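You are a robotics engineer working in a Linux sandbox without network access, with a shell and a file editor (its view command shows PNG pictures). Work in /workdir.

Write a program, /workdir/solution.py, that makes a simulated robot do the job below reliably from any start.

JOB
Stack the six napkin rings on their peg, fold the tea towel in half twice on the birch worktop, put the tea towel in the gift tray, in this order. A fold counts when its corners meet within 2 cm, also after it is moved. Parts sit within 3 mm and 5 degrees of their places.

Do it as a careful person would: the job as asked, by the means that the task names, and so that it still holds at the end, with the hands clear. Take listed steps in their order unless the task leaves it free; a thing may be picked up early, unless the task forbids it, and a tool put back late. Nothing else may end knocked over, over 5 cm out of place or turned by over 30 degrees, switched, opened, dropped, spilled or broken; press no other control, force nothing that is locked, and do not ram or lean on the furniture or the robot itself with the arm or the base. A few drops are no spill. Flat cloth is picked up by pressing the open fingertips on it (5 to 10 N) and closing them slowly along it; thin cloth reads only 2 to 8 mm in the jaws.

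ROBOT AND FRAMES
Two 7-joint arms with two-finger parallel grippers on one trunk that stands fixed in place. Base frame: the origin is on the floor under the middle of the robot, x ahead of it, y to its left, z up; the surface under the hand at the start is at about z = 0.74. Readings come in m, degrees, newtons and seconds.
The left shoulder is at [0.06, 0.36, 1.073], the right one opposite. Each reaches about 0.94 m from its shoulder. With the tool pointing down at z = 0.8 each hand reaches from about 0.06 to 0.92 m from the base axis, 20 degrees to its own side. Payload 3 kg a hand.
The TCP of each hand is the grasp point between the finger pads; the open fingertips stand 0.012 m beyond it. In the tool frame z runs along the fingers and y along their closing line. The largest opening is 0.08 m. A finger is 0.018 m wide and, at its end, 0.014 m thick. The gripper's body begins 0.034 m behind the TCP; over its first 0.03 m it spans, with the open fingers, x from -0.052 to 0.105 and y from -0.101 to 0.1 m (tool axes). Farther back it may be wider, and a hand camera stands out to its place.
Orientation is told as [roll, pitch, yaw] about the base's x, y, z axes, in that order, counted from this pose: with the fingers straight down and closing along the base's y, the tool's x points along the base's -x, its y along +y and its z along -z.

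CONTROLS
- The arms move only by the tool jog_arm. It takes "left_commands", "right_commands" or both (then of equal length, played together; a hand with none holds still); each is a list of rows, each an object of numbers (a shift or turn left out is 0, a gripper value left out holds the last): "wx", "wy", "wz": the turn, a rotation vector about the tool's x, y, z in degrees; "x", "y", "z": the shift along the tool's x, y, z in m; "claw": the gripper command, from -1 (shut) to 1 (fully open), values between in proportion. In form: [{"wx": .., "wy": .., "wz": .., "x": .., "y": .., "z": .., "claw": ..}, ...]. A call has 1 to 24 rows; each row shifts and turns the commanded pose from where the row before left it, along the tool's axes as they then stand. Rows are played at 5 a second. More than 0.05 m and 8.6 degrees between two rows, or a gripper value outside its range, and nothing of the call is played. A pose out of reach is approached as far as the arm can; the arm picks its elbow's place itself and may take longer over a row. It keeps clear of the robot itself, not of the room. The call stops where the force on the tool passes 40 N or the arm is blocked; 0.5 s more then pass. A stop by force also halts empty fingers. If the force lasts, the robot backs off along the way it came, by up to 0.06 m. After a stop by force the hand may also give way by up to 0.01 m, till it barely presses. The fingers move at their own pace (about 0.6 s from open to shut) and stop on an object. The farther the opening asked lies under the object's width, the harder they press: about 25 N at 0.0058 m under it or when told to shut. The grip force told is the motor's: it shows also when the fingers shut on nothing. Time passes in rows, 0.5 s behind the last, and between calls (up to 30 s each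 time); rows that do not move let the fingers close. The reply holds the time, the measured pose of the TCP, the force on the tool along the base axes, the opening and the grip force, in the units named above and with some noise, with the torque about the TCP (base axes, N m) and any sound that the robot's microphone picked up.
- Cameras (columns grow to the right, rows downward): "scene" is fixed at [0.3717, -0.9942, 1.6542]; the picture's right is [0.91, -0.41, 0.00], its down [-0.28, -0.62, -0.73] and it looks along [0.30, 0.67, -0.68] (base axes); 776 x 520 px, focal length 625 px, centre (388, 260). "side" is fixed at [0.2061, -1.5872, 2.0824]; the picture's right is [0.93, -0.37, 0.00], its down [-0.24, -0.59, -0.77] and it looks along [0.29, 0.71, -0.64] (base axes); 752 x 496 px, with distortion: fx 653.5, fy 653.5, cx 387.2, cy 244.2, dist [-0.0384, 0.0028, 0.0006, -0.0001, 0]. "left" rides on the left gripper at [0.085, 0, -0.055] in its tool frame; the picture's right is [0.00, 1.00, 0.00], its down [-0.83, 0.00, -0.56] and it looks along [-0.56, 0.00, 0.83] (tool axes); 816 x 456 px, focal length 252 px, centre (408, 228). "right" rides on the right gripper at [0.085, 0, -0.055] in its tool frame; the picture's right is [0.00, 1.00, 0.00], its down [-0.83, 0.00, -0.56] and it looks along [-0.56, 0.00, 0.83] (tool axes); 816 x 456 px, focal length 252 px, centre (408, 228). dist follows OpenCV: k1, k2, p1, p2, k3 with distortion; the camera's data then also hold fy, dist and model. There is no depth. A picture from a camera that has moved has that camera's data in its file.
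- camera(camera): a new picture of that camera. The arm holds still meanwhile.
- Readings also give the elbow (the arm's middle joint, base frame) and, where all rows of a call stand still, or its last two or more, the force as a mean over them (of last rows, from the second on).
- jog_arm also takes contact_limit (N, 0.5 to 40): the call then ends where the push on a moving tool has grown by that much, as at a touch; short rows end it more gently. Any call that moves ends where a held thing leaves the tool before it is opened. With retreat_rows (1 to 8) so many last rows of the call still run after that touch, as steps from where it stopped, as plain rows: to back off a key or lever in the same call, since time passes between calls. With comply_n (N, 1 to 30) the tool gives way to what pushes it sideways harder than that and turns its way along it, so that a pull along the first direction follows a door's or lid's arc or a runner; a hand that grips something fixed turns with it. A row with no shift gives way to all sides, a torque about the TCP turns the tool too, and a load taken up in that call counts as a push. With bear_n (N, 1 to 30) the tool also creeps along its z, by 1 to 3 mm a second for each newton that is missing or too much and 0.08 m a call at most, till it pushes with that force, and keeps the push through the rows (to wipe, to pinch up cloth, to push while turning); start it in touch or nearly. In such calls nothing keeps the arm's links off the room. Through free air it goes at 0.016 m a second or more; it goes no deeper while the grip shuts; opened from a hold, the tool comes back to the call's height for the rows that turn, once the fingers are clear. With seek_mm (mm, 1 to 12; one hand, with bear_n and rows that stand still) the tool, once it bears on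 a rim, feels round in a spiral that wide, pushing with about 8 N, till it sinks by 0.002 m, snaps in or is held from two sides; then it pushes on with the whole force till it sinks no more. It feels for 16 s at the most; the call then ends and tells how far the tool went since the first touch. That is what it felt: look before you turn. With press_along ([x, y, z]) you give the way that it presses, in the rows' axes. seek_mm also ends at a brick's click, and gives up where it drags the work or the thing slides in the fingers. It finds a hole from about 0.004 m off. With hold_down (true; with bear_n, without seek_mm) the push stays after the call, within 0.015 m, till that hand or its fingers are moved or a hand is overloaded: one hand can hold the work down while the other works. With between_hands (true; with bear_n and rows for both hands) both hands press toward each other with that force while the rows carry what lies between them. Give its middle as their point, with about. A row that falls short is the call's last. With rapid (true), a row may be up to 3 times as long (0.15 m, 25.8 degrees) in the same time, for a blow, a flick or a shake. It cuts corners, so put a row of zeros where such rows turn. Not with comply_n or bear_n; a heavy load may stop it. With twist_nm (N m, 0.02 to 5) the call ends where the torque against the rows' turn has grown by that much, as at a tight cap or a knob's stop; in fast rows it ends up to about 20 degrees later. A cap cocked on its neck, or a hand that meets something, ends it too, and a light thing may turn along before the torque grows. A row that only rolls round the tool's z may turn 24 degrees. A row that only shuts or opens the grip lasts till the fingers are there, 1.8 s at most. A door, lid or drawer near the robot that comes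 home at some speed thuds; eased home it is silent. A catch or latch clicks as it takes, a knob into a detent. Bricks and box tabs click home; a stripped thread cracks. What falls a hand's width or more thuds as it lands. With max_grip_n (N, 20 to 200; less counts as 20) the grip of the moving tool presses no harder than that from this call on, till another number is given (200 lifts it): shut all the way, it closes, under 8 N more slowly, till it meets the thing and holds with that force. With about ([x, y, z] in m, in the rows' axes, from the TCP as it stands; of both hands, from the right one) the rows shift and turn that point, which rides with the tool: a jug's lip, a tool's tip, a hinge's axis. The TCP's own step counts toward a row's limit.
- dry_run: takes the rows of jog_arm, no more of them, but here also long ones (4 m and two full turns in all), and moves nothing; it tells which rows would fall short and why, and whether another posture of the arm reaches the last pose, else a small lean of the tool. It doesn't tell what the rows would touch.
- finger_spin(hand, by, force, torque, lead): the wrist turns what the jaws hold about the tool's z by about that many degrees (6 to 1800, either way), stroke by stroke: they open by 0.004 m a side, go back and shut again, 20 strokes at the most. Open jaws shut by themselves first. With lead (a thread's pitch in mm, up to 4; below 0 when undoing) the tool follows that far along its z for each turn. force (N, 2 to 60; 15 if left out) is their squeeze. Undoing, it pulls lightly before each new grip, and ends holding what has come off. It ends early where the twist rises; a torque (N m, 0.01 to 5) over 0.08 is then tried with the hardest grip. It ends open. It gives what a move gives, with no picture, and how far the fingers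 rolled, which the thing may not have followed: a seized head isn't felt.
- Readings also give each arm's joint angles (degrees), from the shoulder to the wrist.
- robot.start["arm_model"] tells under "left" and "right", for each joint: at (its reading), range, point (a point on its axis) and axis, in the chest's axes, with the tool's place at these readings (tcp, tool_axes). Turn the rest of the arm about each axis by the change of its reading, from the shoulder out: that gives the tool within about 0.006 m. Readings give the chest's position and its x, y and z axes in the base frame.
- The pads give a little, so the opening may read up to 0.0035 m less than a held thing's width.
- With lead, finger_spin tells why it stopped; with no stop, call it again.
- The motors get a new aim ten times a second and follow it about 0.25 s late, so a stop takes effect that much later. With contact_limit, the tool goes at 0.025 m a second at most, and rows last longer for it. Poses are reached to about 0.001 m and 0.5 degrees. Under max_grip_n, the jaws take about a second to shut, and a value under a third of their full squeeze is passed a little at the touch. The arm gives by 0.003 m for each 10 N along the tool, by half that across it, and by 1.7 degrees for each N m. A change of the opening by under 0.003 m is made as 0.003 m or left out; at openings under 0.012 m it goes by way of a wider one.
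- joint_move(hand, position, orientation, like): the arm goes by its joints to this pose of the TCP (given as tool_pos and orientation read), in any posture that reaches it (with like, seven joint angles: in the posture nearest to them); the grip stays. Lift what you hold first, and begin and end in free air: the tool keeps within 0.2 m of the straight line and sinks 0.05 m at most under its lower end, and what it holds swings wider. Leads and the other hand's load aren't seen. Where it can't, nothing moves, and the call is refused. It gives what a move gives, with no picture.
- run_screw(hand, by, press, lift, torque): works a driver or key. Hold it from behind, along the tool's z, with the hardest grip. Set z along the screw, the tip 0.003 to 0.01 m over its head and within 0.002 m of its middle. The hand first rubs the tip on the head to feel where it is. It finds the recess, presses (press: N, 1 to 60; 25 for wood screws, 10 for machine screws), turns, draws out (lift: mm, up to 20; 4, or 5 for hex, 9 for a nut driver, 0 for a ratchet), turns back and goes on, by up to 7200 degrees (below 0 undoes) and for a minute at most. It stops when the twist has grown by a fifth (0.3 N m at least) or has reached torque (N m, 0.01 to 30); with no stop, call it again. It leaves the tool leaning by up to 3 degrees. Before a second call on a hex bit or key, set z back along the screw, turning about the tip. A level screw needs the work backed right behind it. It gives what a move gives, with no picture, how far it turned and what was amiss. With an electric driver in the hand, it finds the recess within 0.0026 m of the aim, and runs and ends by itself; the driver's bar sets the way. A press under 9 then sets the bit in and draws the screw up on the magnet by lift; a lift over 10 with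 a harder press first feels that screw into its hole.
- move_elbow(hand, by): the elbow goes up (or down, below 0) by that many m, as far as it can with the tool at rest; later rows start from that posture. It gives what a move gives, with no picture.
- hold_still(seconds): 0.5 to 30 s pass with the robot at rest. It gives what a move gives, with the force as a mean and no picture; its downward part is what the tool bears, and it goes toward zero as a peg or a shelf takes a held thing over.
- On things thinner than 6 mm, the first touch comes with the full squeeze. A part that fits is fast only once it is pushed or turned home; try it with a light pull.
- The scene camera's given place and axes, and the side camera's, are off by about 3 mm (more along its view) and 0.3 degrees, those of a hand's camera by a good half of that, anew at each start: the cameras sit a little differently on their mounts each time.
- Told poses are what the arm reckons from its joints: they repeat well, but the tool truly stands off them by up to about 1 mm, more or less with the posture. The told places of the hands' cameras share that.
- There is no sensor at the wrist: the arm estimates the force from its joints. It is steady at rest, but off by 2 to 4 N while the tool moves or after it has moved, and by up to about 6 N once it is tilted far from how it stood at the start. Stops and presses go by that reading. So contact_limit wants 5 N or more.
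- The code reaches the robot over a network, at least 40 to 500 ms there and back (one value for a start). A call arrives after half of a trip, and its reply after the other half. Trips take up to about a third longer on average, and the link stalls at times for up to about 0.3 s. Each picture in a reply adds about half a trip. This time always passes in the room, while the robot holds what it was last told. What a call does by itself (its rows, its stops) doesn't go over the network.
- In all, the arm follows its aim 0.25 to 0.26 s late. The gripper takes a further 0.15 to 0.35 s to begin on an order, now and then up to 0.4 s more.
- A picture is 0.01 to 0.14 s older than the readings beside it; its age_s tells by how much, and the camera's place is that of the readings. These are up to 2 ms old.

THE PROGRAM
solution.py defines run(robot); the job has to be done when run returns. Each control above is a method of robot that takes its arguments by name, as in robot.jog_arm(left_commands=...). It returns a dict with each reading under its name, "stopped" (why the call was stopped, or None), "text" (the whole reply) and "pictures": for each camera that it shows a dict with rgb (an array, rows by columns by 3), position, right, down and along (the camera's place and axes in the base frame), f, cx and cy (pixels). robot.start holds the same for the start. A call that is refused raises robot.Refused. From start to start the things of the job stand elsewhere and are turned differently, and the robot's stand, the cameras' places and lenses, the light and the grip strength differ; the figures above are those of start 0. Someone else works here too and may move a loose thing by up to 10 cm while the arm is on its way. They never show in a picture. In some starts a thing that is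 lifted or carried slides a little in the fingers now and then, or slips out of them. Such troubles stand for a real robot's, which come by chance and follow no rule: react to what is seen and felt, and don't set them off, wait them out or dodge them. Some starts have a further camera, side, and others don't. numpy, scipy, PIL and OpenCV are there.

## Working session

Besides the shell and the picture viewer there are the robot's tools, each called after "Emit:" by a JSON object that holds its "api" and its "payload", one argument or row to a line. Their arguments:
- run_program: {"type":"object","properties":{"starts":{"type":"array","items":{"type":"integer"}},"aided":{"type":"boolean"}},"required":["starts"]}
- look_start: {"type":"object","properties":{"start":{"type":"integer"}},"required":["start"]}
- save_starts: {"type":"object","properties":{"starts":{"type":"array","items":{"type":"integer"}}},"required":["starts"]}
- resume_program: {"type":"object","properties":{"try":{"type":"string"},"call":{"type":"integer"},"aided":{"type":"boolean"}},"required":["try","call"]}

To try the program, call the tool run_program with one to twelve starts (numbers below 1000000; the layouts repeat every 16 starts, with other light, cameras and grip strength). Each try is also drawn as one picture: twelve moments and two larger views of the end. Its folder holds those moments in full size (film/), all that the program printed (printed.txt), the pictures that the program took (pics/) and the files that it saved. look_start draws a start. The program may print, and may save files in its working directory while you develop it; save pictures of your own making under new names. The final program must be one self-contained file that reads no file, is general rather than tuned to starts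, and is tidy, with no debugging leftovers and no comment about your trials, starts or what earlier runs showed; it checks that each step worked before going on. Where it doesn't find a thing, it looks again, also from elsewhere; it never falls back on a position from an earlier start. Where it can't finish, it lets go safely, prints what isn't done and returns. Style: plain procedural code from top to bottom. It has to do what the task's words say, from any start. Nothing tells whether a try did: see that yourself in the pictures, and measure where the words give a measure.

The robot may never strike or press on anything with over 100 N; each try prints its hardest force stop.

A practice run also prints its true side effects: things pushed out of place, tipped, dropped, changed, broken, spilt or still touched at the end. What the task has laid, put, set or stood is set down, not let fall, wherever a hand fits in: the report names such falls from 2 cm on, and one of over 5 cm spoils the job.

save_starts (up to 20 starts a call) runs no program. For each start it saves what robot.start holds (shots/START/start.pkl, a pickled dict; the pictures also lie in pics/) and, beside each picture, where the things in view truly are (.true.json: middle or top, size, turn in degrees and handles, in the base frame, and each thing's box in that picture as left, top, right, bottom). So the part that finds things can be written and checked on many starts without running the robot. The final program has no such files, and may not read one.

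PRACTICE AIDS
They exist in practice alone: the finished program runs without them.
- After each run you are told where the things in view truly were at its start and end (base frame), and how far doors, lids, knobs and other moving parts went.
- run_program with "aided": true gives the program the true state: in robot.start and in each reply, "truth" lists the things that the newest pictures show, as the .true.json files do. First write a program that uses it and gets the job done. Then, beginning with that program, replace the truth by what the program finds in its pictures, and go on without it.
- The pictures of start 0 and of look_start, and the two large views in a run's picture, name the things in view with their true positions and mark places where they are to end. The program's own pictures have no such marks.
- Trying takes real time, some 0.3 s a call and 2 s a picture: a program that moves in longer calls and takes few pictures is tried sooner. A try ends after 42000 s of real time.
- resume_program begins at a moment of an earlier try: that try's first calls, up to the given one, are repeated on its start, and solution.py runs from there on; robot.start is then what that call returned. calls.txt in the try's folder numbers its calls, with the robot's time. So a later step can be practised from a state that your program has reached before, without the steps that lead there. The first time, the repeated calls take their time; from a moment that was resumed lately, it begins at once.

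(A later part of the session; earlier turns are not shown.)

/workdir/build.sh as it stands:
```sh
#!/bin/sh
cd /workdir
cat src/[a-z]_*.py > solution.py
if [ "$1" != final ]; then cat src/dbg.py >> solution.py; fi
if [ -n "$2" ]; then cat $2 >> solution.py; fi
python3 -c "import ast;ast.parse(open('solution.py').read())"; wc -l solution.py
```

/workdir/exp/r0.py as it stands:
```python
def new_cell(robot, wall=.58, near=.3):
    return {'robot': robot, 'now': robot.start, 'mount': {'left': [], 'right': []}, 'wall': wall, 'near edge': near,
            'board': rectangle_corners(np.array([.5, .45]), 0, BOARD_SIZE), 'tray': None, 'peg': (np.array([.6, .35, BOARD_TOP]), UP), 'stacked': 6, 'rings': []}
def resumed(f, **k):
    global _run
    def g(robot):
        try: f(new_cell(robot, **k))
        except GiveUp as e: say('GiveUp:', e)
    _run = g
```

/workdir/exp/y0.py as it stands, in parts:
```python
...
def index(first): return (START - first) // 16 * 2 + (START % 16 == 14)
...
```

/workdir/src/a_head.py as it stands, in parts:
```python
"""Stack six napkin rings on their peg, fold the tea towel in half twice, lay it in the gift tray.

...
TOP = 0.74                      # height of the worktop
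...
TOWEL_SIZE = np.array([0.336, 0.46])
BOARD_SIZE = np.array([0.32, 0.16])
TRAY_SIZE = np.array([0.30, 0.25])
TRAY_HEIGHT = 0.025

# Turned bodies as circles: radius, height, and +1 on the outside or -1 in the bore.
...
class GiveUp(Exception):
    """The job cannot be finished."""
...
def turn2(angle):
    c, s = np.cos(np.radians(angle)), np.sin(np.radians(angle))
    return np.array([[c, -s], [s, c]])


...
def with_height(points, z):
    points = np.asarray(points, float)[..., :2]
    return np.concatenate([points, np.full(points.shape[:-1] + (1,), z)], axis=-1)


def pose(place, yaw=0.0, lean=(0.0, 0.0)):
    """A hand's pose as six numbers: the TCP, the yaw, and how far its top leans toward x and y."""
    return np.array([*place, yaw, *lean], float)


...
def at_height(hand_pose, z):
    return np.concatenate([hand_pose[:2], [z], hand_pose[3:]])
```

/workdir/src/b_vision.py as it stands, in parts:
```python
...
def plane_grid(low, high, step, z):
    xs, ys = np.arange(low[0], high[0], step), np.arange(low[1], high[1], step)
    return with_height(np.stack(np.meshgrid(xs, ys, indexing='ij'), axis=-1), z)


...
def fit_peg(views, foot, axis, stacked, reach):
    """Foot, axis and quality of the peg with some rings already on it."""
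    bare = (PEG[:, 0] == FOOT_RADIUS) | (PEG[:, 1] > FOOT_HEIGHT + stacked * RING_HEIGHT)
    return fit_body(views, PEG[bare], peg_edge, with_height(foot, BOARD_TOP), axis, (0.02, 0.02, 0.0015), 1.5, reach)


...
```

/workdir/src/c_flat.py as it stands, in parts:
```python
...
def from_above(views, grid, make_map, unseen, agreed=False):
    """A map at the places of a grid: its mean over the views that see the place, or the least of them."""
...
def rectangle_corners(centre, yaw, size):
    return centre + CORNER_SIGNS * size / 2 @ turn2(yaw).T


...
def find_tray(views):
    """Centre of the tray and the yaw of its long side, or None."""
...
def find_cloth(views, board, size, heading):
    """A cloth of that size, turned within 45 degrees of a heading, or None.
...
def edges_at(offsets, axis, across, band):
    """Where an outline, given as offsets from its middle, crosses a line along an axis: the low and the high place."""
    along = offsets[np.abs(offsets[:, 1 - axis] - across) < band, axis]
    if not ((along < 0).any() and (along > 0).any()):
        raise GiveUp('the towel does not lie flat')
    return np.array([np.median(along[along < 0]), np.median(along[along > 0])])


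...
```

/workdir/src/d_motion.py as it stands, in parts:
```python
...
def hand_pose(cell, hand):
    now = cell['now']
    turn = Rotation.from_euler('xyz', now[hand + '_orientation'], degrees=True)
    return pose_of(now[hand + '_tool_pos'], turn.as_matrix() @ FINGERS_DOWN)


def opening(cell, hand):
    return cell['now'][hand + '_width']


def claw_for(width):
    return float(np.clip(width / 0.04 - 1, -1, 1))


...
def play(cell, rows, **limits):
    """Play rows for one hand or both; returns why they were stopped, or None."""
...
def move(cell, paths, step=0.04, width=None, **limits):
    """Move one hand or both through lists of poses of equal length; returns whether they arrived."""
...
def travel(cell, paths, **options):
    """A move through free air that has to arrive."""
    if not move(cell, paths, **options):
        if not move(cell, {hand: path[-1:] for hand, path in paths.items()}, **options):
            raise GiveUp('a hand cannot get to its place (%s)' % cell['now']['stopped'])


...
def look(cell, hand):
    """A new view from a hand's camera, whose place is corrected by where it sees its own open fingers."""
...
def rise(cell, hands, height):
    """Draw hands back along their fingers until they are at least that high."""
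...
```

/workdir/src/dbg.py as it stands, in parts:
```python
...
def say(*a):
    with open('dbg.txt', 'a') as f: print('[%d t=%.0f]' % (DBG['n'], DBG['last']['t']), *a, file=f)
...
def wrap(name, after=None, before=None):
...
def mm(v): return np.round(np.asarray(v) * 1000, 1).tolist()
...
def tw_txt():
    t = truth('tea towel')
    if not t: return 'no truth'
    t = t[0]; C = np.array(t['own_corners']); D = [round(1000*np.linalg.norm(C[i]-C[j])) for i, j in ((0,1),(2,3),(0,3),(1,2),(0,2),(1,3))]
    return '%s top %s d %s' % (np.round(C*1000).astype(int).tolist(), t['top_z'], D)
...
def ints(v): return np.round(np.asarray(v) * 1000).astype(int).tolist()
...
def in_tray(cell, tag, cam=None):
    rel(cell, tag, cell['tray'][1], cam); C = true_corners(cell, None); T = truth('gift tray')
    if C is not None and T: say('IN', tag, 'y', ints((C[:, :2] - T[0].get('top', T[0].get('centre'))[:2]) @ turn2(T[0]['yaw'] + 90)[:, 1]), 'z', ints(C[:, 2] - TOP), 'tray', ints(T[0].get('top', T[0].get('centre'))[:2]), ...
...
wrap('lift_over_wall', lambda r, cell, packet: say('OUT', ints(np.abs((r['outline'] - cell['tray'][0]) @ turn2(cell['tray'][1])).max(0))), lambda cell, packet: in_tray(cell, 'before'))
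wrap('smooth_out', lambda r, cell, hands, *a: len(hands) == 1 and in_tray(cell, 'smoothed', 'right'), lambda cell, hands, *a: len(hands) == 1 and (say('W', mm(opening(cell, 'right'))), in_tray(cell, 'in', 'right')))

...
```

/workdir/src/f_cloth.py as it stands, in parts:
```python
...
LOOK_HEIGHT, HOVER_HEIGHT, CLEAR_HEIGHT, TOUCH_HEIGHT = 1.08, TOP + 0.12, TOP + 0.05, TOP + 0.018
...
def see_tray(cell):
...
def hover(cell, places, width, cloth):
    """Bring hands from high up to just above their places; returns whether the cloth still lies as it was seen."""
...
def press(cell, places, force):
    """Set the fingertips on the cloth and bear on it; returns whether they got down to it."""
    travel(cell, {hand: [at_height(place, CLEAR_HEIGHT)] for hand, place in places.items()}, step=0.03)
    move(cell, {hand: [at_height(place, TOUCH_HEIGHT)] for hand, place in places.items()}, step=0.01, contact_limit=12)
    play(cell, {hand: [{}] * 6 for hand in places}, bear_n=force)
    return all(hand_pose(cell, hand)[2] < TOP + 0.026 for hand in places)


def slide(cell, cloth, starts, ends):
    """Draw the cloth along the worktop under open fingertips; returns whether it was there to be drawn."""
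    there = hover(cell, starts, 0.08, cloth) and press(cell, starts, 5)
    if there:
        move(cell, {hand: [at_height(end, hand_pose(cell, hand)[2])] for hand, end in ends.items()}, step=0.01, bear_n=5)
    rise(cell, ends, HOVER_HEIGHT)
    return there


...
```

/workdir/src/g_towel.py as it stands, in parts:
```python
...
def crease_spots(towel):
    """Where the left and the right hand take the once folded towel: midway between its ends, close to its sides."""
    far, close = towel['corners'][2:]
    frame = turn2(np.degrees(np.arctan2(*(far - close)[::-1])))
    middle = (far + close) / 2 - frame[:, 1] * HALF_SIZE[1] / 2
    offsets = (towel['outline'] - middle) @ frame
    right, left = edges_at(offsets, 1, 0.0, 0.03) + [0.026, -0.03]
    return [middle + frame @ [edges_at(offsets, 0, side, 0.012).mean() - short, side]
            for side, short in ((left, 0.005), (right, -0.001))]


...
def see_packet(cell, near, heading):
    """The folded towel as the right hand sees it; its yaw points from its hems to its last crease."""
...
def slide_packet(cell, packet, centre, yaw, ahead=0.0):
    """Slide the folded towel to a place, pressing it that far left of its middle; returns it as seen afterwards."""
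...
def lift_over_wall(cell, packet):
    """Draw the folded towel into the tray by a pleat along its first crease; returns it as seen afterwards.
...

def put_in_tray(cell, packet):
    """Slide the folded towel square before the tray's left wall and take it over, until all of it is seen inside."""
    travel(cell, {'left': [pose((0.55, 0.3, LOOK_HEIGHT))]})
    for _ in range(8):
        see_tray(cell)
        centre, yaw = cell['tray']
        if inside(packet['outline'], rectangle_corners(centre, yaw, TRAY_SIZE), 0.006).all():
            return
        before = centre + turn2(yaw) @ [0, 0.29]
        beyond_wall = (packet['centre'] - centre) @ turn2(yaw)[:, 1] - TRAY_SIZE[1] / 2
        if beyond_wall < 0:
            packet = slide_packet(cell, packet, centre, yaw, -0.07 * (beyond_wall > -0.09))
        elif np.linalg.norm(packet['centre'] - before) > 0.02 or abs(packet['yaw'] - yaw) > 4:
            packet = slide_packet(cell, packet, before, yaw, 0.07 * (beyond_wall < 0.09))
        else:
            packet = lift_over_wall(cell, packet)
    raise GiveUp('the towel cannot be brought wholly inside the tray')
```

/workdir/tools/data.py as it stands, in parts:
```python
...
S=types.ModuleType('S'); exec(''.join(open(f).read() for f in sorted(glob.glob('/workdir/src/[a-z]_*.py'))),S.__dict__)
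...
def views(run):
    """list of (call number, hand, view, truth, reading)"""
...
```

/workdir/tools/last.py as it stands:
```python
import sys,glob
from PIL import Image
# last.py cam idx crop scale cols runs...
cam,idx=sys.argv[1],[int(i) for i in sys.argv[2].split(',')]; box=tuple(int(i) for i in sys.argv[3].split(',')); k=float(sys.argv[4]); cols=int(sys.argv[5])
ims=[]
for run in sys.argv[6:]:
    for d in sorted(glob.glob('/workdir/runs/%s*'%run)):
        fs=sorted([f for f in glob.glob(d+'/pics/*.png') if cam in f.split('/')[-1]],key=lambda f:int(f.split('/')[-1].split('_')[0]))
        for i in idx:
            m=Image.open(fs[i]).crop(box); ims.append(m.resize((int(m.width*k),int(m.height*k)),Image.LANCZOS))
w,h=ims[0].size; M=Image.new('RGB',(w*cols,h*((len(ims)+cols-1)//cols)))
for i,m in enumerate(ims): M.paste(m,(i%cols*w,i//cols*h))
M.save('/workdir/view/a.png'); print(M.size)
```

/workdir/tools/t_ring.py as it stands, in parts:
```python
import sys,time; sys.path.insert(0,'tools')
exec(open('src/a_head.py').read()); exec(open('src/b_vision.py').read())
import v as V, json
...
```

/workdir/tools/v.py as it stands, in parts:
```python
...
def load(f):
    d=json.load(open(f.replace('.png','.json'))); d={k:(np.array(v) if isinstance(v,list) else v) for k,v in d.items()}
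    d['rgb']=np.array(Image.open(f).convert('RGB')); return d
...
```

```bash
cd /workdir && cat > exp/j0.py <<'EOF'
exec(open('/workdir/exp/r0.py').read())
STRIPE_INSET = 0.034
def top_hem(cell, view, across):
    centre, yaw = cell['tray']
    own = plane_grid((across - 0.02, -0.02), (across + 0.02, 0.12), 0.001, 0.0)[..., :2]
    red = from_above([view], with_height(centre + own @ turn2(yaw).T, TOP + 0.01), lambda view: view['red'], 0.0)
    return own[0, ndimage.gaussian_filter1d(np.median(red, axis=0), 7).argmax(), 1] + STRIPE_INSET
EOF
cat > /tmp/e.py <<'EOF'
exec(open('tools/data.py').read())
exec(open('exp/j0.py').read(),S.__dict__)
for run in sorted(glob.glob('runs/053_*')):
    run=run.split('/')[1]; vs=views(run)
    k=[i for i,v in enumerate(vs) if v[1]=='right'][-2]
    n,h,w,t,last=vs[k]
    T=[x for x in t if x['name']=='gift tray'][0]; c=np.array(T.get('top',T.get('centre')))[:2]; F=S.turn2(T['yaw']+90)
    C=(np.array([x for x in t if x['name']=='tea towel'][0]['own_corners'])[:,:2]-c)@F
    tray=S.find_tray([vs[k+1][2]]); cell={'tray':tray}
    p=S.find_cloth([w],S.rectangle_corners(np.array([.5,.45]),0,S.BOARD_SIZE),S.PACKET_SIZE,tray[1])
    o=(p['outline']-tray[0])@S.turn2(tray[1]); near,far=S.edges_at(o,0,0.06,0.015)
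    print(run[-4:],'tray err',((tray[0]-c)@F*1000).round(),round(tray[1]-T['yaw']-90,1),'near',round(near*1000),C[:,0].min().round(3),'far',round(far*1000),'hem',[round(1000*S.top_hem(cell,w,a)) for a in (near+.04,(near+far)/2,far-.03)],'true c1',round(C[1,1]*1000),'c0',round(C[0,1]*1000),'outer',round(1000*np.median(o[(np.abs(o[:,0]-near-.025)<.01)&(o[:,1]>0),1])))
EOF
python3 /tmp/e.py
```

```text
1456 tray err [ 1. -1.] 0.0 near -85 -0.083 far 98 hem [102, 98, 104] true c1 97 c0 116 outer 117
1457 tray err [-0.  1.] 0.0 near -93 -0.088 far 90 hem [110, 100, 96] true c1 108 c0 114 outer 115
1458 tray err [ 0. -1.] -0.5 near -96 -0.096 far 89 hem [99, 98, 106] true c1 92 c0 111 outer 112
1461 tray err [-1. -0.] 0.5 near -98 -0.1 far 83 hem [107, 105, 110] true c1 99 c0 105 outer 108
1463 tray err [-2.  1.] 0.0 near -87 -0.083 far 95 hem [107, 106, 110] true c1 101 c0 120 outer 122
1464 tray err [-0. -1.] 0.0 near -90 -0.088 far 93 hem [111, 105, 105] true c1 107 c0 110 outer 113
1465 tray err [ 0. -1.] 0.5 near -90 -0.083 far 96 hem [101, 89, 83] true c1 99 c0 103 outer 105
1466 tray err [ 0. -1.] 0.0 near -96 -0.1 far 86 hem [101, 101, 108] true c1 93 c0 97 outer 102
1467 tray err [ 1. -1.] -0.5 near -98 -0.099 far 84 hem [104, 104, 111] true c1 97 c0 117 outer 118
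1468 tray err [0. 0.] 0.0 near -85 -0.081 far 99 hem [102, 91, 90] true c1 98 c0 111 outer 112
1469 tray err [0. 0.] 0.5 near -103 -0.104 far 82 hem [104, 103, 109] true c1 96 c0 105 outer 109
1471 tray err [ 1. -1.] 0.0 near -94 -0.092 far 89 hem [104, 98, 100] true c1 98 c0 101 outer 106
```

```bash
cd /workdir && sed -i 's/STRIPE_INSET = 0.034/STRIPE_INSET = 0.029/' exp/j0.py && cat >> exp/j0.py <<'EOF'
def jog(cell, d, o, force=5, side=.075, step=.005):
    centre, yaw = cell['tray']
    packet = see_packet(cell, centre, yaw); view = look(cell, 'right')
    in_tray(cell, 'pre')
    near = edges_at((packet['outline'] - centre) @ turn2(yaw), 0, 0.06, 0.015)[0]
    hem = top_hem(cell, view, near + 0.04); say('JOG', d, o, force, 'hem', mm(hem), 'near', mm(near))
    start, end = ({'right': pose(with_height(centre + turn2(yaw) @ [near + side, along - d], TOP), yaw + 90)} for along in (hem, 0.121 + o))
    hover(cell, start, 0.08, packet); press(cell, start, force); in_tray(cell, 'pressed', 'right')
    move(cell, {'right': [at_height(end['right'], hand_pose(cell, 'right')[2])]}, step=step, bear_n=force); in_tray(cell, 'pushed', 'right')
    say('F', cell['now']['right_force'], cell['now']['right_tool_pos'])
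    rise(cell, ['right'], HOVER_HEIGHT)
def finish(cell):
    see_packet(cell, *cell['tray']); in_tray(cell, 'end')
EOF
cat > /tmp/x.py <<'EOF'
exec(open('/workdir/exp/j0.py').read())
def f(cell):
    see_tray(cell); jog(cell, .03, 0.0); jog(cell, .03, 0.006); finish(cell)
resumed(f)
EOF
cat > tools/inl.py <<'EOF'
import sys,re
def inl(f): return re.sub(r"exec\(open\('([^']+)'\)\.read\(\)\)",lambda m:inl(m.group(1)),open(f).read())
s=inl(sys.argv[1]); open('/tmp/x_inl.py','w').write(s)
EOF
python3 tools/inl.py /tmp/x.py && ./build.sh dbg /tmp/x_inl.py
```

```text
1490 solution.py
```

Emit:
{"api": "resume_program", "payload": {
  "try": "runs/053_start1467",
  "call": 234,
  "aided": true
}}

```text
start 1467: the program ran to its end; ended at 519 s after 30 calls; force stops 0; side effects: none; picture: runs/054_start1467/film.png
truly, at the start (base frame, m): napkin ring middle [0.39, 0.25, 0.757], turned -177.0 degrees; napkin ring middle [0.388, 0.387, 0.754], turned 5.0 degrees; napkin ring middle [0.503, 0.22, 0.757], turned -115.0 degrees; napkin ring middle [0.451, 0.359, 0.758], turned 85.0 degrees; napkin ring middle [0.596, 0.217, 0.757], turned 147.0 degrees; napkin ring middle [0.617, 0.394, 0.755], turned -157.0 degrees; tea towel middle [0.705, 0.051, 0.742], its own corners [[0.899, 0.268, 0.741], [0.565, 0.299, 0.75], [0.517, -0.157, 0.741], [0.851, -0.191, 0.741]], 100% lying open; birch worktop top [0.748, -0.06, 0.74], turned -90.0 degrees; gift tray top [0.559, -0.47, 0.744], turned -84.0 degrees; wooden peg middle [0.664, 0.285, 0.82], turned -91.0 degrees; ring board middle [0.553, 0.305, 0.744], turned -90.0 degrees
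truly, at the end (base frame, m): napkin ring middle [0.664, 0.287, 0.846], turned -178.0 degrees; napkin ring middle [0.663, 0.286, 0.864], turned 63.0 degrees; napkin ring middle [0.662, 0.288, 0.792], turned -13.0 degrees; napkin ring middle [0.664, 0.288, 0.828], turned 48.0 degrees; napkin ring middle [0.663, 0.288, 0.81], turned 146.0 degrees; napkin ring middle [0.664, 0.287, 0.774], turned 123.0 degrees; tea towel middle [0.547, -0.45, 0.749], its own corners [[0.46, -0.349, 0.745], [0.457, -0.356, 0.749], [0.45, -0.363, 0.748], [0.451, -0.35, 0.747]], 26% lying open; birch worktop top [0.748, -0.06, 0.74], turned -90.0 degrees; gift tray top [0.557, -0.46, 0.744], turned -85.0 degrees; wooden peg middle [0.663, 0.287, 0.818], turned -90.0 degrees; gift tray middle [0.557, -0.46, 0.752], turned -85.0 degrees; ring board middle [0.553, 0.305, 0.744], turned -90.0 degrees
truly, parts that move: pink box inner wall turns from 90 (shut) to 0 (open) degrees: 0 at the start, 0 to 0 on the way, 0 at the end; pink box right front ear turns from 90 (shut) to 0 (open) degrees: -0 at the start, -0 to -0 on the way, -0 at the end; pink box wall top turns from 90 (shut) to 0 (open) degrees: -0 at the start, -0 to -0 on the way, -0 at the end
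```

```bash
cd /workdir; cat > tools/j.sh <<'EOF'
#!/bin/sh
for d in /workdir/runs/$1_*; do echo "== ${d##*_start}"; grep -E "JOG|REL|\] IN|\] F |STOP|PRESS|Error|GiveUp" $d/dbg.txt | sed -E 's/^\[[0-9]+ t=[0-9]+\] +//; s/,//g; s/long //; s/side //' | awk '/^REL/{printf "%s", substr($0,5); next} /^IN/{$1="";$2=""; print; next} {print}' | cut -c1-170; done
EOF
chmod +x tools/j.sh; tools/j.sh 054; python3 tools/last.py right -1 200,20,620,330 1.5 1 054
```

```text
== 1467
pre [-6 -4 6 3] [13 -7 -10 5] max 26 top 29  y [117 97 94 109] z [5 10 8 7] tray [559 -470] -84.0
JOG 0.03 0.0 5 hem 99.0 near -97.0
pressed [-6 -4 6 3] [13 -7 -10 4] max 26 top 29  y [118 98 95 109] z [5 11 8 7] tray [559 -470] -84.0
pushed [-6 -3 6 2] [6 -3 -8 6] max 18 top 25  y [120 111 106 120] z [5 11 8 6] tray [558 -465] -85.0
F [0.7 -2.9 5.4] [0.5291 -0.3841 0.7608]
pre [-6 -3 6 2] [6 -3 -8 6] max 18 top 25  y [120 111 106 120] z [5 9 8 7] tray [558 -465] -85.0
JOG 0.03 0.006 5 hem 118.0 near -97.0
pressed [-6 -2 6 2] [6 -3 -8 5] max 18 top 25  y [120 111 106 120] z [5 10 8 7] tray [558 -465] -85.0
pushed [-6 -2 6 2] [5 -2 -8 5] max 17 top 25  y [120 112 107 120] z [5 10 8 6] tray [557 -460] -85.0
F [1.2 -2.7 4.2] [0.5279 -0.3779 0.7607]
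end [-6 -2 5 3] [5 -2 -8 5] max 17 top 25  y [119 112 106 119] z [5 9 8 7] tray [557 -460] -85.0
(630, 465)
```

View /workdir/view/a.png

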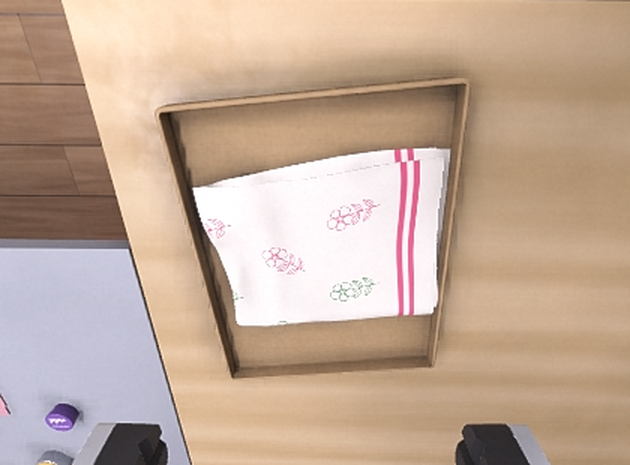

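```bash
cd /workdir && python3 - <<'EOF'
s=open('exp/j0.py').read()
s=s[:s.index('def jog(')]+'''RUN = int(os.getcwd().split('/')[-1].split('_')[0]) if 'start' in os.getcwd() else 0
def prep(cell):
    centre, yaw = cell['tray']
    packet = see_packet(cell, centre, yaw); view = look(cell, 'right')
    in_tray(cell, 'pre')
    near = edges_at((packet['outline'] - centre) @ turn2(yaw), 0, 0.06, 0.015)[0]
    hem = top_hem(cell, view, near + 0.035); say('JOG hem', mm(hem), 'near', mm(near))
    return packet, near, hem, lambda across, along, turn: {'right': pose(with_height(centre + turn2(yaw) @ [across, along], TOP), yaw + turn)}
def jog(cell, d, o, force=5, side=.075, width=.08, turn=90, step=.005):
    packet, near, hem, at = prep(cell); say('JOG', d, o, force, side, width, turn)
    start, end = at(near + side, hem - d, turn), at(near + side, .121 + o - d, turn)
    hover(cell, start, width, packet); press(cell, start, force)
    move(cell, {'right': [at_height(end['right'], hand_pose(cell, 'right')[2])]}, step=step, bear_n=force); in_tray(cell, 'pushed', 'right')
    rise(cell, ['right'], HOVER_HEIGHT)
def brace(cell, d, o, force=5, side=.025):
    packet, near, hem, at = prep(cell); say('JOG brace', d, o, force, side)
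    outer, inner = .128, hem - d + .007
    start = at(near + side, (outer + inner) / 2, 0)
    hover(cell, start, outer - inner, packet); press(cell, start, force)
    rows = []
    for gap in np.arange(outer - inner, d - .003 - o, -.004)[1:]: rows += [{'y': .002}, {'claw': claw_for(gap)}]
    play(cell, {'right': rows + [{}]}, bear_n=force); in_tray(cell, 'pushed', 'right'); say('JOG w', mm(opening(cell, 'right')), cell['now']['right_grip_force'])
    move(cell, {'right': [hand_pose(cell, 'right') + pose((0, .002, .04))]}, step=.01)
    rise(cell, ['right'], HOVER_HEIGHT)
def finish(cell):
    see_packet(cell, *cell['tray']); in_tray(cell, 'end')
'''
open('exp/j0.py','w').write(s)
EOF
cat > /tmp/x.py <<'EOF'
exec(open('/workdir/exp/j0.py').read())
def f(cell):
    see_tray(cell)
    [lambda: jog(cell, .03, .003, 4, .035, 0.0), lambda: jog(cell, .06, .003, 4, .035, 0.0), lambda: jog(cell, .025, .003, 2, .035, 0.0), lambda: brace(cell, .03, .003)][RUN - 55]()
    finish(cell)
resumed(f)
EOF
python3 tools/inl.py /tmp/x.py && ./build.sh dbg /tmp/x_inl.py
```

```text
1505 solution.py
```

Emit:
{"api": "resume_program", "payload": {
  "try": "runs/053_start1467",
  "call": 234,
  "aided": true
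}}

```text
start 1467: the program ran to its end; ended at 498 s after 16 calls; force stops 0; side effects: none; picture: runs/055_start1467/film.png
truly, at the start (base frame, m): napkin ring middle [0.39, 0.25, 0.757], turned -177.0 degrees; napkin ring middle [0.388, 0.387, 0.754], turned 5.0 degrees; napkin ring middle [0.503, 0.22, 0.757], turned -115.0 degrees; napkin ring middle [0.451, 0.359, 0.758], turned 85.0 degrees; napkin ring middle [0.596, 0.217, 0.757], turned 147.0 degrees; napkin ring middle [0.617, 0.394, 0.755], turned -157.0 degrees; tea towel middle [0.705, 0.051, 0.742], its own corners [[0.899, 0.268, 0.741], [0.565, 0.299, 0.75], [0.517, -0.157, 0.741], [0.851, -0.191, 0.741]], 100% lying open; birch worktop top [0.748, -0.06, 0.74], turned -90.0 degrees; gift tray top [0.559, -0.47, 0.744], turned -84.0 degrees; wooden peg middle [0.664, 0.285, 0.82], turned -91.0 degrees; ring board middle [0.553, 0.305, 0.744], turned -90.0 degrees
truly, at the end (base frame, m): napkin ring middle [0.664, 0.287, 0.846], turned -178.0 degrees; napkin ring middle [0.663, 0.286, 0.864], turned 63.0 degrees; napkin ring middle [0.662, 0.288, 0.792], turned -13.0 degrees; napkin ring middle [0.664, 0.288, 0.828], turned 48.0 degrees; napkin ring middle [0.663, 0.288, 0.81], turned 146.0 degrees; napkin ring middle [0.664, 0.287, 0.774], turned 123.0 degrees; tea towel middle [0.545, -0.457, 0.749], its own corners [[0.46, -0.355, 0.745], [0.459, -0.359, 0.749], [0.451, -0.365, 0.748], [0.452, -0.356, 0.747]], 26% lying open; birch worktop top [0.748, -0.06, 0.74], turned -90.0 degrees; gift tray top [0.558, -0.466, 0.744], turned -85.0 degrees; wooden peg middle [0.663, 0.287, 0.818], turned -90.0 degrees; gift tray middle [0.558, -0.466, 0.752], turned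 -85.0 degrees; ring board middle [0.553, 0.305, 0.744], turned -90.0 degrees
```

Emit:
{"api": "resume_program", "payload": {
  "try": "runs/053_start1467",
  "call": 234,
  "aided": true
}}

```text
start 1467: the program ran to its end; ended at 498 s after 16 calls; force stops 0; side effects: none; picture: runs/056_start1467/film.png
truly, at the start (base frame, m): napkin ring middle [0.39, 0.25, 0.757], turned -177.0 degrees; napkin ring middle [0.388, 0.387, 0.754], turned 5.0 degrees; napkin ring middle [0.503, 0.22, 0.757], turned -115.0 degrees; napkin ring middle [0.451, 0.359, 0.758], turned 85.0 degrees; napkin ring middle [0.596, 0.217, 0.757], turned 147.0 degrees; napkin ring middle [0.617, 0.394, 0.755], turned -157.0 degrees; tea towel middle [0.705, 0.051, 0.742], its own corners [[0.899, 0.268, 0.741], [0.565, 0.299, 0.75], [0.517, -0.157, 0.741], [0.851, -0.191, 0.741]], 100% lying open; birch worktop top [0.748, -0.06, 0.74], turned -90.0 degrees; gift tray top [0.559, -0.47, 0.744], turned -84.0 degrees; wooden peg middle [0.664, 0.285, 0.82], turned -91.0 degrees; ring board middle [0.553, 0.305, 0.744], turned -90.0 degrees
truly, at the end (base frame, m): napkin ring middle [0.664, 0.287, 0.846], turned -178.0 degrees; napkin ring middle [0.663, 0.286, 0.864], turned 63.0 degrees; napkin ring middle [0.662, 0.288, 0.792], turned -13.0 degrees; napkin ring middle [0.664, 0.288, 0.828], turned 48.0 degrees; napkin ring middle [0.663, 0.288, 0.81], turned 146.0 degrees; napkin ring middle [0.664, 0.287, 0.774], turned 123.0 degrees; tea towel middle [0.544, -0.458, 0.749], its own corners [[0.462, -0.358, 0.746], [0.463, -0.362, 0.768], [0.454, -0.368, 0.764], [0.455, -0.359, 0.751]], 26% lying open; birch worktop top [0.748, -0.06, 0.74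], turned -90.0 degrees; gift tray top [0.559, -0.47, 0.744], turned -84.0 degrees; wooden peg middle [0.663, 0.287, 0.818], turned -90.0 degrees; gift tray middle [0.559, -0.47, 0.752], turned -84.0 degrees; ring board middle [0.553, 0.305, 0.744], turned -90.0 degrees
```

Emit:
{"api": "resume_program", "payload": {
  "try": "runs/053_start1467",
  "call": 234,
  "aided": true
}}

```text
start 1467: the program ran to its end; ended at 498 s after 16 calls; force stops 0; side effects: none; picture: runs/057_start1467/film.png
truly, at the start (base frame, m): napkin ring middle [0.39, 0.25, 0.757], turned -177.0 degrees; napkin ring middle [0.388, 0.387, 0.754], turned 5.0 degrees; napkin ring middle [0.503, 0.22, 0.757], turned -115.0 degrees; napkin ring middle [0.451, 0.359, 0.758], turned 85.0 degrees; napkin ring middle [0.596, 0.217, 0.757], turned 147.0 degrees; napkin ring middle [0.617, 0.394, 0.755], turned -157.0 degrees; tea towel middle [0.705, 0.051, 0.742], its own corners [[0.899, 0.268, 0.741], [0.565, 0.299, 0.75], [0.517, -0.157, 0.741], [0.851, -0.191, 0.741]], 100% lying open; birch worktop top [0.748, -0.06, 0.74], turned -90.0 degrees; gift tray top [0.559, -0.47, 0.744], turned -84.0 degrees; wooden peg middle [0.664, 0.285, 0.82], turned -91.0 degrees; ring board middle [0.553, 0.305, 0.744], turned -90.0 degrees
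truly, at the end (base frame, m): napkin ring middle [0.664, 0.287, 0.846], turned -178.0 degrees; napkin ring middle [0.663, 0.286, 0.864], turned 63.0 degrees; napkin ring middle [0.662, 0.288, 0.792], turned -13.0 degrees; napkin ring middle [0.664, 0.288, 0.828], turned 48.0 degrees; napkin ring middle [0.663, 0.288, 0.81], turned 146.0 degrees; napkin ring middle [0.664, 0.287, 0.774], turned 123.0 degrees; tea towel middle [0.545, -0.459, 0.749], its own corners [[0.46, -0.357, 0.745], [0.459, -0.358, 0.749], [0.451, -0.364, 0.748], [0.452, -0.358, 0.747]], 26% lying open; birch worktop top [0.748, -0.06, 0.74], turned -90.0 degrees; gift tray top [0.559, -0.468, 0.744], turned -85.0 degrees; wooden peg middle [0.663, 0.287, 0.818], turned -90.0 degrees; gift tray middle [0.559, -0.468, 0.752], turned -85.0 degrees; ring board middle [0.553, 0.305, 0.744], turned -90.0 degrees
```

Emit:
{"api": "resume_program", "payload": {
  "try": "runs/053_start1467",
  "call": 234,
  "aided": true
}}

```text
start 1467: the program ran to its end; ended at 500 s after 17 calls; force stops 0; side effects: none; picture: runs/058_start1467/film.png
truly, at the start (base frame, m): napkin ring middle [0.39, 0.25, 0.757], turned -177.0 degrees; napkin ring middle [0.388, 0.387, 0.754], turned 5.0 degrees; napkin ring middle [0.503, 0.22, 0.757], turned -115.0 degrees; napkin ring middle [0.451, 0.359, 0.758], turned 85.0 degrees; napkin ring middle [0.596, 0.217, 0.757], turned 147.0 degrees; napkin ring middle [0.617, 0.394, 0.755], turned -157.0 degrees; tea towel middle [0.705, 0.051, 0.742], its own corners [[0.899, 0.268, 0.741], [0.565, 0.299, 0.75], [0.517, -0.157, 0.741], [0.851, -0.191, 0.741]], 100% lying open; birch worktop top [0.748, -0.06, 0.74], turned -90.0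 degrees; gift tray top [0.559, -0.47, 0.744], turned -84.0 degrees; wooden peg middle [0.664, 0.285, 0.82], turned -91.0 degrees; ring board middle [0.553, 0.305, 0.744], turned -90.0 degrees
truly, at the end (base frame, m): napkin ring middle [0.664, 0.287, 0.846], turned -178.0 degrees; napkin ring middle [0.663, 0.286, 0.864], turned 63.0 degrees; napkin ring middle [0.662, 0.288, 0.792], turned -13.0 degrees; napkin ring middle [0.664, 0.288, 0.828], turned 48.0 degrees; napkin ring middle [0.663, 0.288, 0.81], turned 146.0 degrees; napkin ring middle [0.664, 0.287, 0.774], turned 123.0 degrees; tea towel middle [0.546, -0.46, 0.749], its own corners [[0.461, -0.357, 0.745], [0.461, -0.36, 0.749], [0.452, -0.367, 0.748], [0.453, -0.358, 0.746]], 26% lying open; birch worktop top [0.748, -0.06, 0.74], turned -90.0 degrees; gift tray top [0.559, -0.468, 0.744], turned -85.0 degrees; wooden peg middle [0.663, 0.287, 0.818], turned -90.0 degrees; gift tray middle [0.559, -0.468, 0.752], turned -85.0 degrees; ring board middle [0.553, 0.305, 0.744], turned -90.0 degrees
```

```bash
cd /workdir; for r in 055 056 057 058; do tools/j.sh $r; done
```

```text
== 1467
pre [-6 -4 6 3] [13 -7 -10 5] max 26 top 29  y [117 97 94 109] z [5 10 8 7] tray [559 -470] -84.0
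JOG hem 99.0 near -96.9
JOG 0.03 0.003 4 0.035 0.0 90
STOP jog_arm {'contact_limit': 12} stopped in row 4 (right hand): the force on the tool changed by as much as was asked; the commanded pose now lies on the row's line as 
pushed [-5 -3 6 3] [4 -1 -7 3] max 16 top 28  y [120 115 109 119] z [5 10 8 6] tray [558 -466] -85.0
end [-5 -3 5 3] [3 -1 -6 3] max 14 top 27  y [119 115 110 119] z [5 9 8 7] tray [558 -466] -85.0
== 1467
pre [-6 -4 6 3] [13 -7 -10 5] max 26 top 29  y [117 97 94 109] z [5 10 8 7] tray [559 -470] -84.0
JOG hem 99.0 near -97.1
JOG 0.06 0.003 4 0.035 0.0 90
STOP jog_arm {'contact_limit': 12} stopped in row 4 (right hand): the force on the tool changed by as much as was asked; the commanded pose now lies on the row's line as 
pushed [-4 -4 5 3] [4 -1 -6 4] max 23 top 28  y [122 116 111 121] z [6 28 24 11] tray [559 -470] -84.0
end [-4 -4 5 3] [3 -1 -6 3] max 22 top 28  y [122 117 112 121] z [6 28 24 11] tray [559 -470] -84.0
== 1467
pre [-6 -4 6 3] [13 -7 -10 5] max 26 top 29  y [117 97 94 109] z [5 10 8 7] tray [559 -470] -84.0
JOG hem 99.0 near -97.1
JOG 0.025 0.003 2 0.035 0.0 90
pushed [-5 -3 6 3] [2 1 -6 2] max 14 top 30  y [119 118 111 119] z [5 11 8 7] tray [559 -468] -85.0
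end [-5 -4 5 3] [2 1 -4 2] max 12 top 30  y [119 118 113 119] z [5 9 8 7] tray [559 -468] -85.0
== 1467
pre [-6 -4 6 3] [13 -7 -10 5] max 26 top 29  y [117 97 94 109] z [5 10 8 7] tray [559 -470] -84.0
JOG hem 99.0 near -96.8
JOG brace 0.03 0.003 5 0.025
pushed [-5 -4 6 3] [3 0 -7 3] max 15 top 27  y [119 116 109 119] z [5 12 8 6] tray [559 -468] -85.0
JOG w 28.6 1.1
end [-5 -4 5 3] [3 0 -6 3] max 14 top 27  y [119 116 110 119] z [5 9 8 6] tray [559 -468] -85.0
```

```bash
cd /workdir; cat > /tmp/e.py <<'EOF'
import pickle,glob,numpy as np,re
np.set_printoptions(suppress=True,precision=3,linewidth=200)
for d in sorted(glob.glob('runs/05[23]_*')):
    t=open(d+'/dbg.txt').read(); m=re.search(r'\[(\d+) t=\d+\] pinch2',t); e=re.search(r'\[(\d+) t=\d+\] REL free long (\[.*?\]) side (\[.*?\])',t)
    if not m: continue
    L=pickle.load(open(d+'/log.pkl','rb')); a,b=int(m.group(1)),int(e.group(1))
    J=[r for n,name,kw,r in L if a-4<=n<=b and 'left_tool_pos' in r]
    print(d[-4:],e.group(3),'wL',[round(r['left_width']*1000,1) for r in J[1:-2]],'wR',[round(r['right_width']*1000,1) for r in J[1:-2]],'slip' if 'left the tool' in t.split('pinch1')[0] else '')
EOF
python3 /tmp/e.py | sed 's/,//g'; sed -n 1,200p runs/053_start1463/calls.txt | tail -1; grep -E "^\[(19[89]|20[0-9]|21[0-4]) " runs/053_start1463/dbg.txt | cut -c1-330; ls runs/053_start1463/film
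```

```text
1440 [1 3 -1 -3] wL [80.0 80.0 6.7 6.6 6.6 6.6 6.6] wR [80.0 80.0 6.6 4.0 4.0 4.0 3.4] 
1441 [4 -1 -4 1] wL [80.0 80.0 7.5 7.2 7.2 7.2 7.2] wR [80.0 80.0 7.0 6.4 6.4 6.4 4.6] 
1443 [2 2 -2 -2] wL [80.1 80.1 7.3 7.0 7.0 7.0 7.0] wR [80.1 80.1 6.3 3.2 3.2 3.2 3.2] 
1444 [3 0 -3 0] wL [79.8 79.8 7.0 6.7 6.7 6.7 6.7] wR [80.0 79.8 5.3 5.0 5.0 5.0 5.0] 
1445 [1 0 -2 0] wL [79.9 79.9 6.8 6.7 6.7 6.7 6.7] wR [79.9 79.9 6.7 5.9 4.7 4.7 4.3] slip
1446 [0 3 1 -3] wL [79.9 79.9 6.7 6.7 6.7 6.7 6.7] wR [79.5 79.5 3.3 3.3 3.3 3.3 3.3] 
1447 [2 2 -1 -3] wL [79.7 79.8 7.3 7.0 7.0 6.9 6.9] wR [79.8 79.9 6.7 6.6 6.5 3.4 3.4] 
1448 [3 2 -3 -2] wL [79.5 79.5 7.0 6.9 6.9 6.9 6.9] wR [79.6 79.6 6.7 4.3 3.4 3.4 3.4] 
1451 [1 1 1 -3] wL [79.9 79.9 6.8 6.5 6.5 6.5 6.5] wR [79.9 79.9 6.8 6.5 6.8 6.8 6.5] 
1454 [1 0 -2 1] wL [79.9 79.9 7.1 6.8 6.8 6.8 6.8] wR [79.9 79.9 6.8 3.4 3.4 3.4 3.7] slip
1455 [3 1 -3 -1] wL [79.6 14.0 7.4 7.1 7.1 7.1 7.1] wR [80.0 12.4 6.7 3.2 3.2 3.2 3.2] slip
1456 [3 1 0 -4] wL [80.0 80.0 7.6 7.6 7.6 7.6 7.6] wR [80.0 80.0 4.6 2.8 2.8 2.8 2.8] 
1457 [1 3 -1 -3] wL [79.8 79.9 7.3 7.0 7.0 7.0 7.0] wR [79.8 79.8 6.9 3.4 3.4 3.4 3.5] 
1458 [-2 2 3 -3] wL [80.0 80.0 6.8 6.4 6.4 6.4 6.4] wR [80.0 80.0 6.4 3.2 3.2 3.2 3.2] 
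1461 [-1 3 0 -3] wL [80.1 80.1 6.9 6.6 6.6 6.6 6.6] wR [80.1 80.1 5.1 3.3 3.3 3.3 3.3] 
1463 [10 -5 -9 5] wL [80.0 80.0 7.0 6.7 6.7 6.7 6.7] wR [80.0 79.8 6.6 5.8 5.8 5.8 5.7] slip
1464 [1 3 1 -4] wL [79.8 79.8 5.6 5.3 5.3 5.3 5.3] wR [80.1 80.1 3.9 3.1 3.1 3.1 3.1] 
1465 [-1 2 1 -3] wL [80.0 80.0 6.2 5.7 5.7 5.7 5.7] wR [80.0 80.0 9.0 3.3 3.3 3.3 3.3] 
1466 [-1 6 3 -8] wL [79.7 79.7 6.8 6.8 6.8 6.8 6.8] wR [80.0 80.0 3.7 3.4 3.4 3.4 3.4] 
1467 [2 1 -3 1] wL [79.9 79.9 6.8 6.7 6.7 6.7 6.7] wR [79.9 79.9 6.5 3.4 3.4 3.4 3.4] 
1468 [-1 1 0 -1] wL [79.8 79.8 7.4 7.1 7.1 7.1 7.1] wR [80.0 80.0 11.4 3.8 3.8 3.8 4.6] 
1469 [-2 3 3 -5] wL [79.6 79.6 6.8 6.8 6.8 6.8 6.8] wR [80.0 80.0 5.2 4.0 4.0 4.0 4.2] 
1471 [-4 3 3 -2] wL [80.0 80.0 6.8 6.8 6.8 6.8 6.8] wR [80.0 80.0 6.2 3.2 3.2 3.2 3.2] 
200 334.6 s camera
[198 t=329] see [336, 230] [535, 4] yaw -1.0 miss 3 [[355, -106], [700, -111], [706, 114], [369, 122]] true [[708, 115, 743], [372, 121, 743], [370, 122, 741], [706, 114, 741]] top 0.754 d [336, 336, 3, 3, 338, 334]
[201 t=334] bare 0.000
[206 t=352] pinch2 across [138, -124, -128, 140] along [24, 21, 20, 21] z [3, 3, 1, 1] w [7.0, 6.6]
[214 t=371] REL free long [-5, -6, 4, 6] side [10, -5, -9, 5] max 21 top 31
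00_0s.png
01_25s.png
02_47s.png
03_78s.png
04_102s.png
05_129s.png
06_171s.png
07_217s.png
08_273s.png
09_324s.png
10_371s.png
11_457s.png
```

```bash
cd /workdir && grep -h bare runs/05[4-8]_*/dbg.txt | tr '\n' ' '; python3 - <<'EOF'
def sub(f,a,b):
    s=open('src/'+f).read(); assert s.count(a)==1,(f,a,s.count(a)); open('src/'+f,'w').write(s.replace(a,b))
sub('a_head.py',"TRAY_HEIGHT = 0.025\n","TRAY_HEIGHT, TRAY_WALL = 0.025, 0.004\n")
sub('a_head.py',"BOARD_SIZE =","STRIPE_INSET = 0.029            # from a hem to the middle of its stripes\nBOARD_SIZE =")
sub('f_cloth.py','''def slide(cell, cloth, starts, ends):
    """Draw the cloth along the worktop under open fingertips; returns whether it was there to be drawn."""
    there = hover(cell, starts, 0.08, cloth) and press(cell, starts, 5)
    if there:
        move(cell, {hand: [at_height(end, hand_pose(cell, hand)[2])] for hand, end in ends.items()}, step=0.01, bear_n=5)
''','''def slide(cell, cloth, starts, ends, width=0.08, force=5, step=0.01):
    """Draw the cloth along under the fingertips; returns whether it was there to be drawn."""
    there = hover(cell, starts, width, cloth) and press(cell, starts, force)
    if there:
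        move(cell, {hand: [at_height(end, hand_pose(cell, hand)[2])] for hand, end in ends.items()}, step=step, bear_n=force)
''')
sub('g_towel.py',"(right, -0.001)","(right, 0.0)")
sub('g_towel.py',"""            return packet
        near = packet""","""            return dict(packet, view=views[0])
        near = packet""")
s=open('src/g_towel.py').read()
i=s.index('def put_in_tray(')
s=s[:i]+'''def in_tray_axes(cell, points):
    centre, yaw = cell['tray']
    return (points - centre) @ turn2(yaw)


def hems_at_corners(cell, packet):
    """In the tray's axes, beside the towel's four corners: its near side, its uppermost hem and its outermost hem.

    The uppermost hem is told by its stripes.
    """
    centre, yaw = cell['tray']
    outline = in_tray_axes(cell, packet['outline'])
    middle = in_tray_axes(cell, packet['centre'])
    near = middle[0] + edges_at(outline - middle, 0, outline[:, 1].max() - middle[1] - 0.055, 0.015)[0]
    outermost = middle[1] + edges_at(outline - middle, 1, near + 0.025 - middle[0], 0.01)[1]
    strip = plane_grid((near + 0.015, outermost - 0.075), (near + 0.055, outermost - 0.01), 0.001, 0.0)[..., :2]
    red = from_above([packet['view']], with_height(centre + strip @ turn2(yaw).T, TOP + 0.01), lambda view: view['red'], 0.0)
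    stripes = strip[0, ndimage.gaussian_filter1d(np.median(red, axis=0), 7).argmax(), 1]
    return near, stripes + STRIPE_INSET, outermost


def stroke_left(cell, packet, spot, distance, **touch):
    """Stroke the towel in the tray toward the left wall, from a spot in the tray's axes; returns it as seen afterwards."""
    centre, yaw = cell['tray']
    start, end = ({'right': pose(with_height(centre + turn2(yaw) @ [spot[0], spot[1] + more], TOP), yaw + 90)}
                  for more in (0.0, distance))
    slide(cell, packet, start, end, **touch)
    return see_packet(cell, packet['centre'], yaw)


def put_in_tray(cell, packet):
    """Slide the folded towel square before the tray's left wall, take it over, and even its hems against that wall."""
    travel(cell, {'left': [pose((0.55, 0.3, LOOK_HEIGHT))]})
    wall, evened = TRAY_SIZE[1] / 2 - TRAY_WALL, 0
    for _ in range(10):
        see_tray(cell)
        centre, yaw = cell['tray']
        middle, outline = in_tray_axes(cell, packet['centre']), in_tray_axes(cell, packet['outline'])
        room = wall - outline[:, 1].max()
        before = centre + turn2(yaw) @ [0, 0.29]
        if middle[1] > wall:
            if np.linalg.norm(packet['centre'] - before) > 0.02 or abs(packet['yaw'] - yaw) > 4:
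                packet = slide_packet(cell, packet, before, yaw, 0.07 * (middle[1] < wall + 0.09))
            else:
                packet = lift_over_wall(cell, packet)
        elif room > 0.012 and not evened:
            packet = stroke_left(cell, packet, (middle[0], wall - room - 0.055), room - 0.003)
        elif room < -0.012 or np.abs(outline[:, 0]).max() > TRAY_SIZE[0] / 2:
            packet = slide_packet(cell, packet, centre, yaw, -0.07 * (middle[1] > 0.035))
        else:
            near, uppermost, outermost = hems_at_corners(cell, packet)
            if outermost - uppermost > 0.008 and evened < 2:
                packet = stroke_left(cell, packet, (near + 0.035, uppermost - 0.024), wall + 0.002 - uppermost,
                                     width=0.0, force=2.5, step=0.005)
                evened += 1
            elif outline[:, 1].min() < -wall - 0.014:
                packet = stroke_left(cell, packet, (middle[0], -0.07), 0.015)
            else:
                return
    raise GiveUp('the towel cannot be brought wholly inside the tray')


'''
open('src/g_towel.py','w').write(s)
sub('dbg.py',"wrap('smooth_out'","wrap('hems_at_corners', lambda r, cell, packet: (say('HEMS', ints(r), ints(in_tray_axes(cell, packet['outline']).min(0)), ints(in_tray_axes(cell, packet['outline']).max(0))), in_tray(cell, 'hems')))\nwrap('stroke_left', None, lambda cell, packet, spot, distance, **k: say('STROKE', ints(spot), ints(distance), len(k)))\nwrap('smooth_out'")
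EOF
cat > /tmp/e.py <<'EOF'
exec(open('tools/data.py').read())
for run in sorted(glob.glob('runs/053_*'))+sorted(glob.glob('runs/052_*')):
    run=run.split('/')[1]; vs=views(run)
    if '1453' in run: continue
    k=[i for i,v in enumerate(vs) if v[1]=='right'][-2]
    n,h,w,t,last=vs[k]
    T=[x for x in t if x['name']=='gift tray'][0]; c=np.array(T.get('top',T.get('centre')))[:2]; F=S.turn2(T['yaw']+90)
    C=(np.array([x for x in t if x['name']=='tea towel'][0]['own_corners'])[:,:2]-c)@F
    tray=S.find_tray([vs[k+1][2]]); cell={'tray':tray}
    p=dict(S.find_cloth([w],S.rectangle_corners(np.array([.5,.45]),0,S.BOARD_SIZE),S.PACKET_SIZE,tray[1]),view=w)
    o=S.in_tray_axes(cell,p['outline']); r=S.hems_at_corners(cell,p)
    print(run[-4:],(np.array(r)*1000).round(),'lag',round(1000*(r[2]-r[1])),'true',(C[:,1]*1000).round(),round(1000*(C[:,1].max()-C[1,1])),'y range',round(1000*o[:,1].min()),round(1000*o[:,1].max()))
EOF
python3 /tmp/e.py
cat > /tmp/e2.py <<'EOF'
exec(open('tools/data.py').read())
for run in sorted(glob.glob('runs/053_*'))[::2]:
    run=run.split('/')[1]; out=[]; o2=[]
    for n,h,w,t,last in views(run):
        if h=='left' and t and last['left_tool_pos'][2]<.885 and .04<last['left_width']<.05:
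            P=[x for x in t if x['name']=='wooden peg']
            if not P: out.append('nopeg'); continue
            c=np.array(P[0]['centre'])-[0,0,.0695]; st=len(out)
            f=S.fit_peg([w],c,S.UP,min(st,5),.002); out.append('%.2f/%.0f'%(f[2],1000*np.linalg.norm((f[0]-c)[:2])))
            q=[]
            for d in ((.04,0),(0,.04),(-.04,0),(0,-.04),(.06,.06),(-.06,-.06)):
                f=S.fit_peg([w],c+[*d,0],S.UP,min(st,5),.002); q.append(f[2]*(np.linalg.norm((f[0]-c)[:2]-d)<.008))
            o2.append('%.2f'%max(q))
    print(run[-4:],out,'false',o2)
EOF
python3 /tmp/e2.py
```

```text
[7 t=483] bare 0.000 [20 t=504] bare 0.000 [7 t=482] bare 0.000 [7 t=482] bare 0.000 [7 t=482] bare 0.000 [7 t=481] bare 0.000 1456 [-85.  98. 117.] lag 19 true [116.  97. 101. 104.] 19 y range -114 120
1457 [-93. 106. 115.] lag 9 true [114. 108. 107. 108.] 7 y range -123 118
1458 [-95.  94. 112.] lag 18 true [111.  92.  95. 103.] 18 y range -124 124
1461 [-98. 101. 108.] lag 7 true [105.  99.  99.  97.] 6 y range -127 123
1463 [-87. 102. 122.] lag 20 true [120. 101. 115. 120.] 19 y range -96 124
1464 [-90. 106. 113.] lag 7 true [110. 107. 105. 102.] 4 y range -127 121
1465 [-91.  97. 105.] lag 8 true [103.  99.  93.  90.] 4 y range -126 106
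1466 [-97.  96. 102.] lag 6 true [97. 93. 94. 86.] 4 y range -125 121
1467 [-98.  99. 118.] lag 19 true [117.  97.  94. 109.] 20 y range -128 125
1468 [-85.  97. 112.] lag 15 true [111.  98. 107. 107.] 13 y range -126 114
1469 [-102.   99.  109.] lag 10 true [105.  96. 101.  95.] 10 y range -127 125
1471 [-94.  99. 106.] lag 7 true [101.  98. 101.  97.] 3 y range -127 114
1440 [-79. 109. 123.] lag 14 true [120. 110. 120. 120.] 10 y range -123 123
1441 [-104.   85.   92.] lag 7 true [88. 83. 78. 83.] 6 y range -124 118
1443 [-88. 102. 111.] lag 9 true [109. 104. 103. 105.] 6 y range -130 112
1444 [-95. 106. 117.] lag 11 true [116. 107. 105. 110.] 9 y range -123 118
1445 [-91. 100. 117.] lag 17 true [115.  99.  99. 108.] 16 y range -121 121
1446 [-90. 104. 110.] lag 6 true [107. 104. 104. 100.] 4 y range -127 124
1447 [-95. 101. 120.] lag 19 true [119. 101. 102. 106.] 17 y range -124 121
1448 [-87. 107. 122.] lag 15 true [120. 107. 104. 110.] 14 y range -125 124
1451 [-99. 102. 116.] lag 14 true [114.  99. 105. 110.] 15 y range -106 128
1454 [-116.   92.   98.] lag 6 true [92. 89. 84. 91.] 3 y range -117 124
1455 [-89. 102. 120.] lag 18 true [118. 102. 104. 112.] 15 y range -124 121
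1456 ['0.84/1', '0.92/1', '0.84/1', '0.86/1', '0.94/1', '0.87/1'] false ['0.29', '0.35', '0.51', '0.48', '0.33', '0.40']
1458 ['0.84/1', '0.78/1', '0.78/1', '0.79/1', '0.82/1', '0.82/1'] false ['0.37', '0.34', '0.35', '0.40', '0.45', '0.23']
1463 ['0.93/1', '0.91/1', '0.86/2', '0.81/2', '0.80/2', '0.77/1'] false ['0.29', '0.48', '0.38', '0.53', '0.37', '0.50']
1465 ['0.81/1', '0.82/0', '0.74/2', '0.85/0', '0.74/1', '0.72/0'] false ['0.43', '0.43', '0.38', '0.44', '0.42', '0.45']
1467 ['0.65/0', '0.72/2', '0.80/1', '0.74/1', '0.90/1', '0.72/0'] false ['0.34', '0.31', '0.35', '0.43', '0.45', '0.38']
1469 ['0.81/1', '0.79/1', '0.80/1', '0.86/1', '0.76/1', '0.74/1'] false ['0.35', '0.49', '0.40', '0.44', '0.43', '0.36']
```

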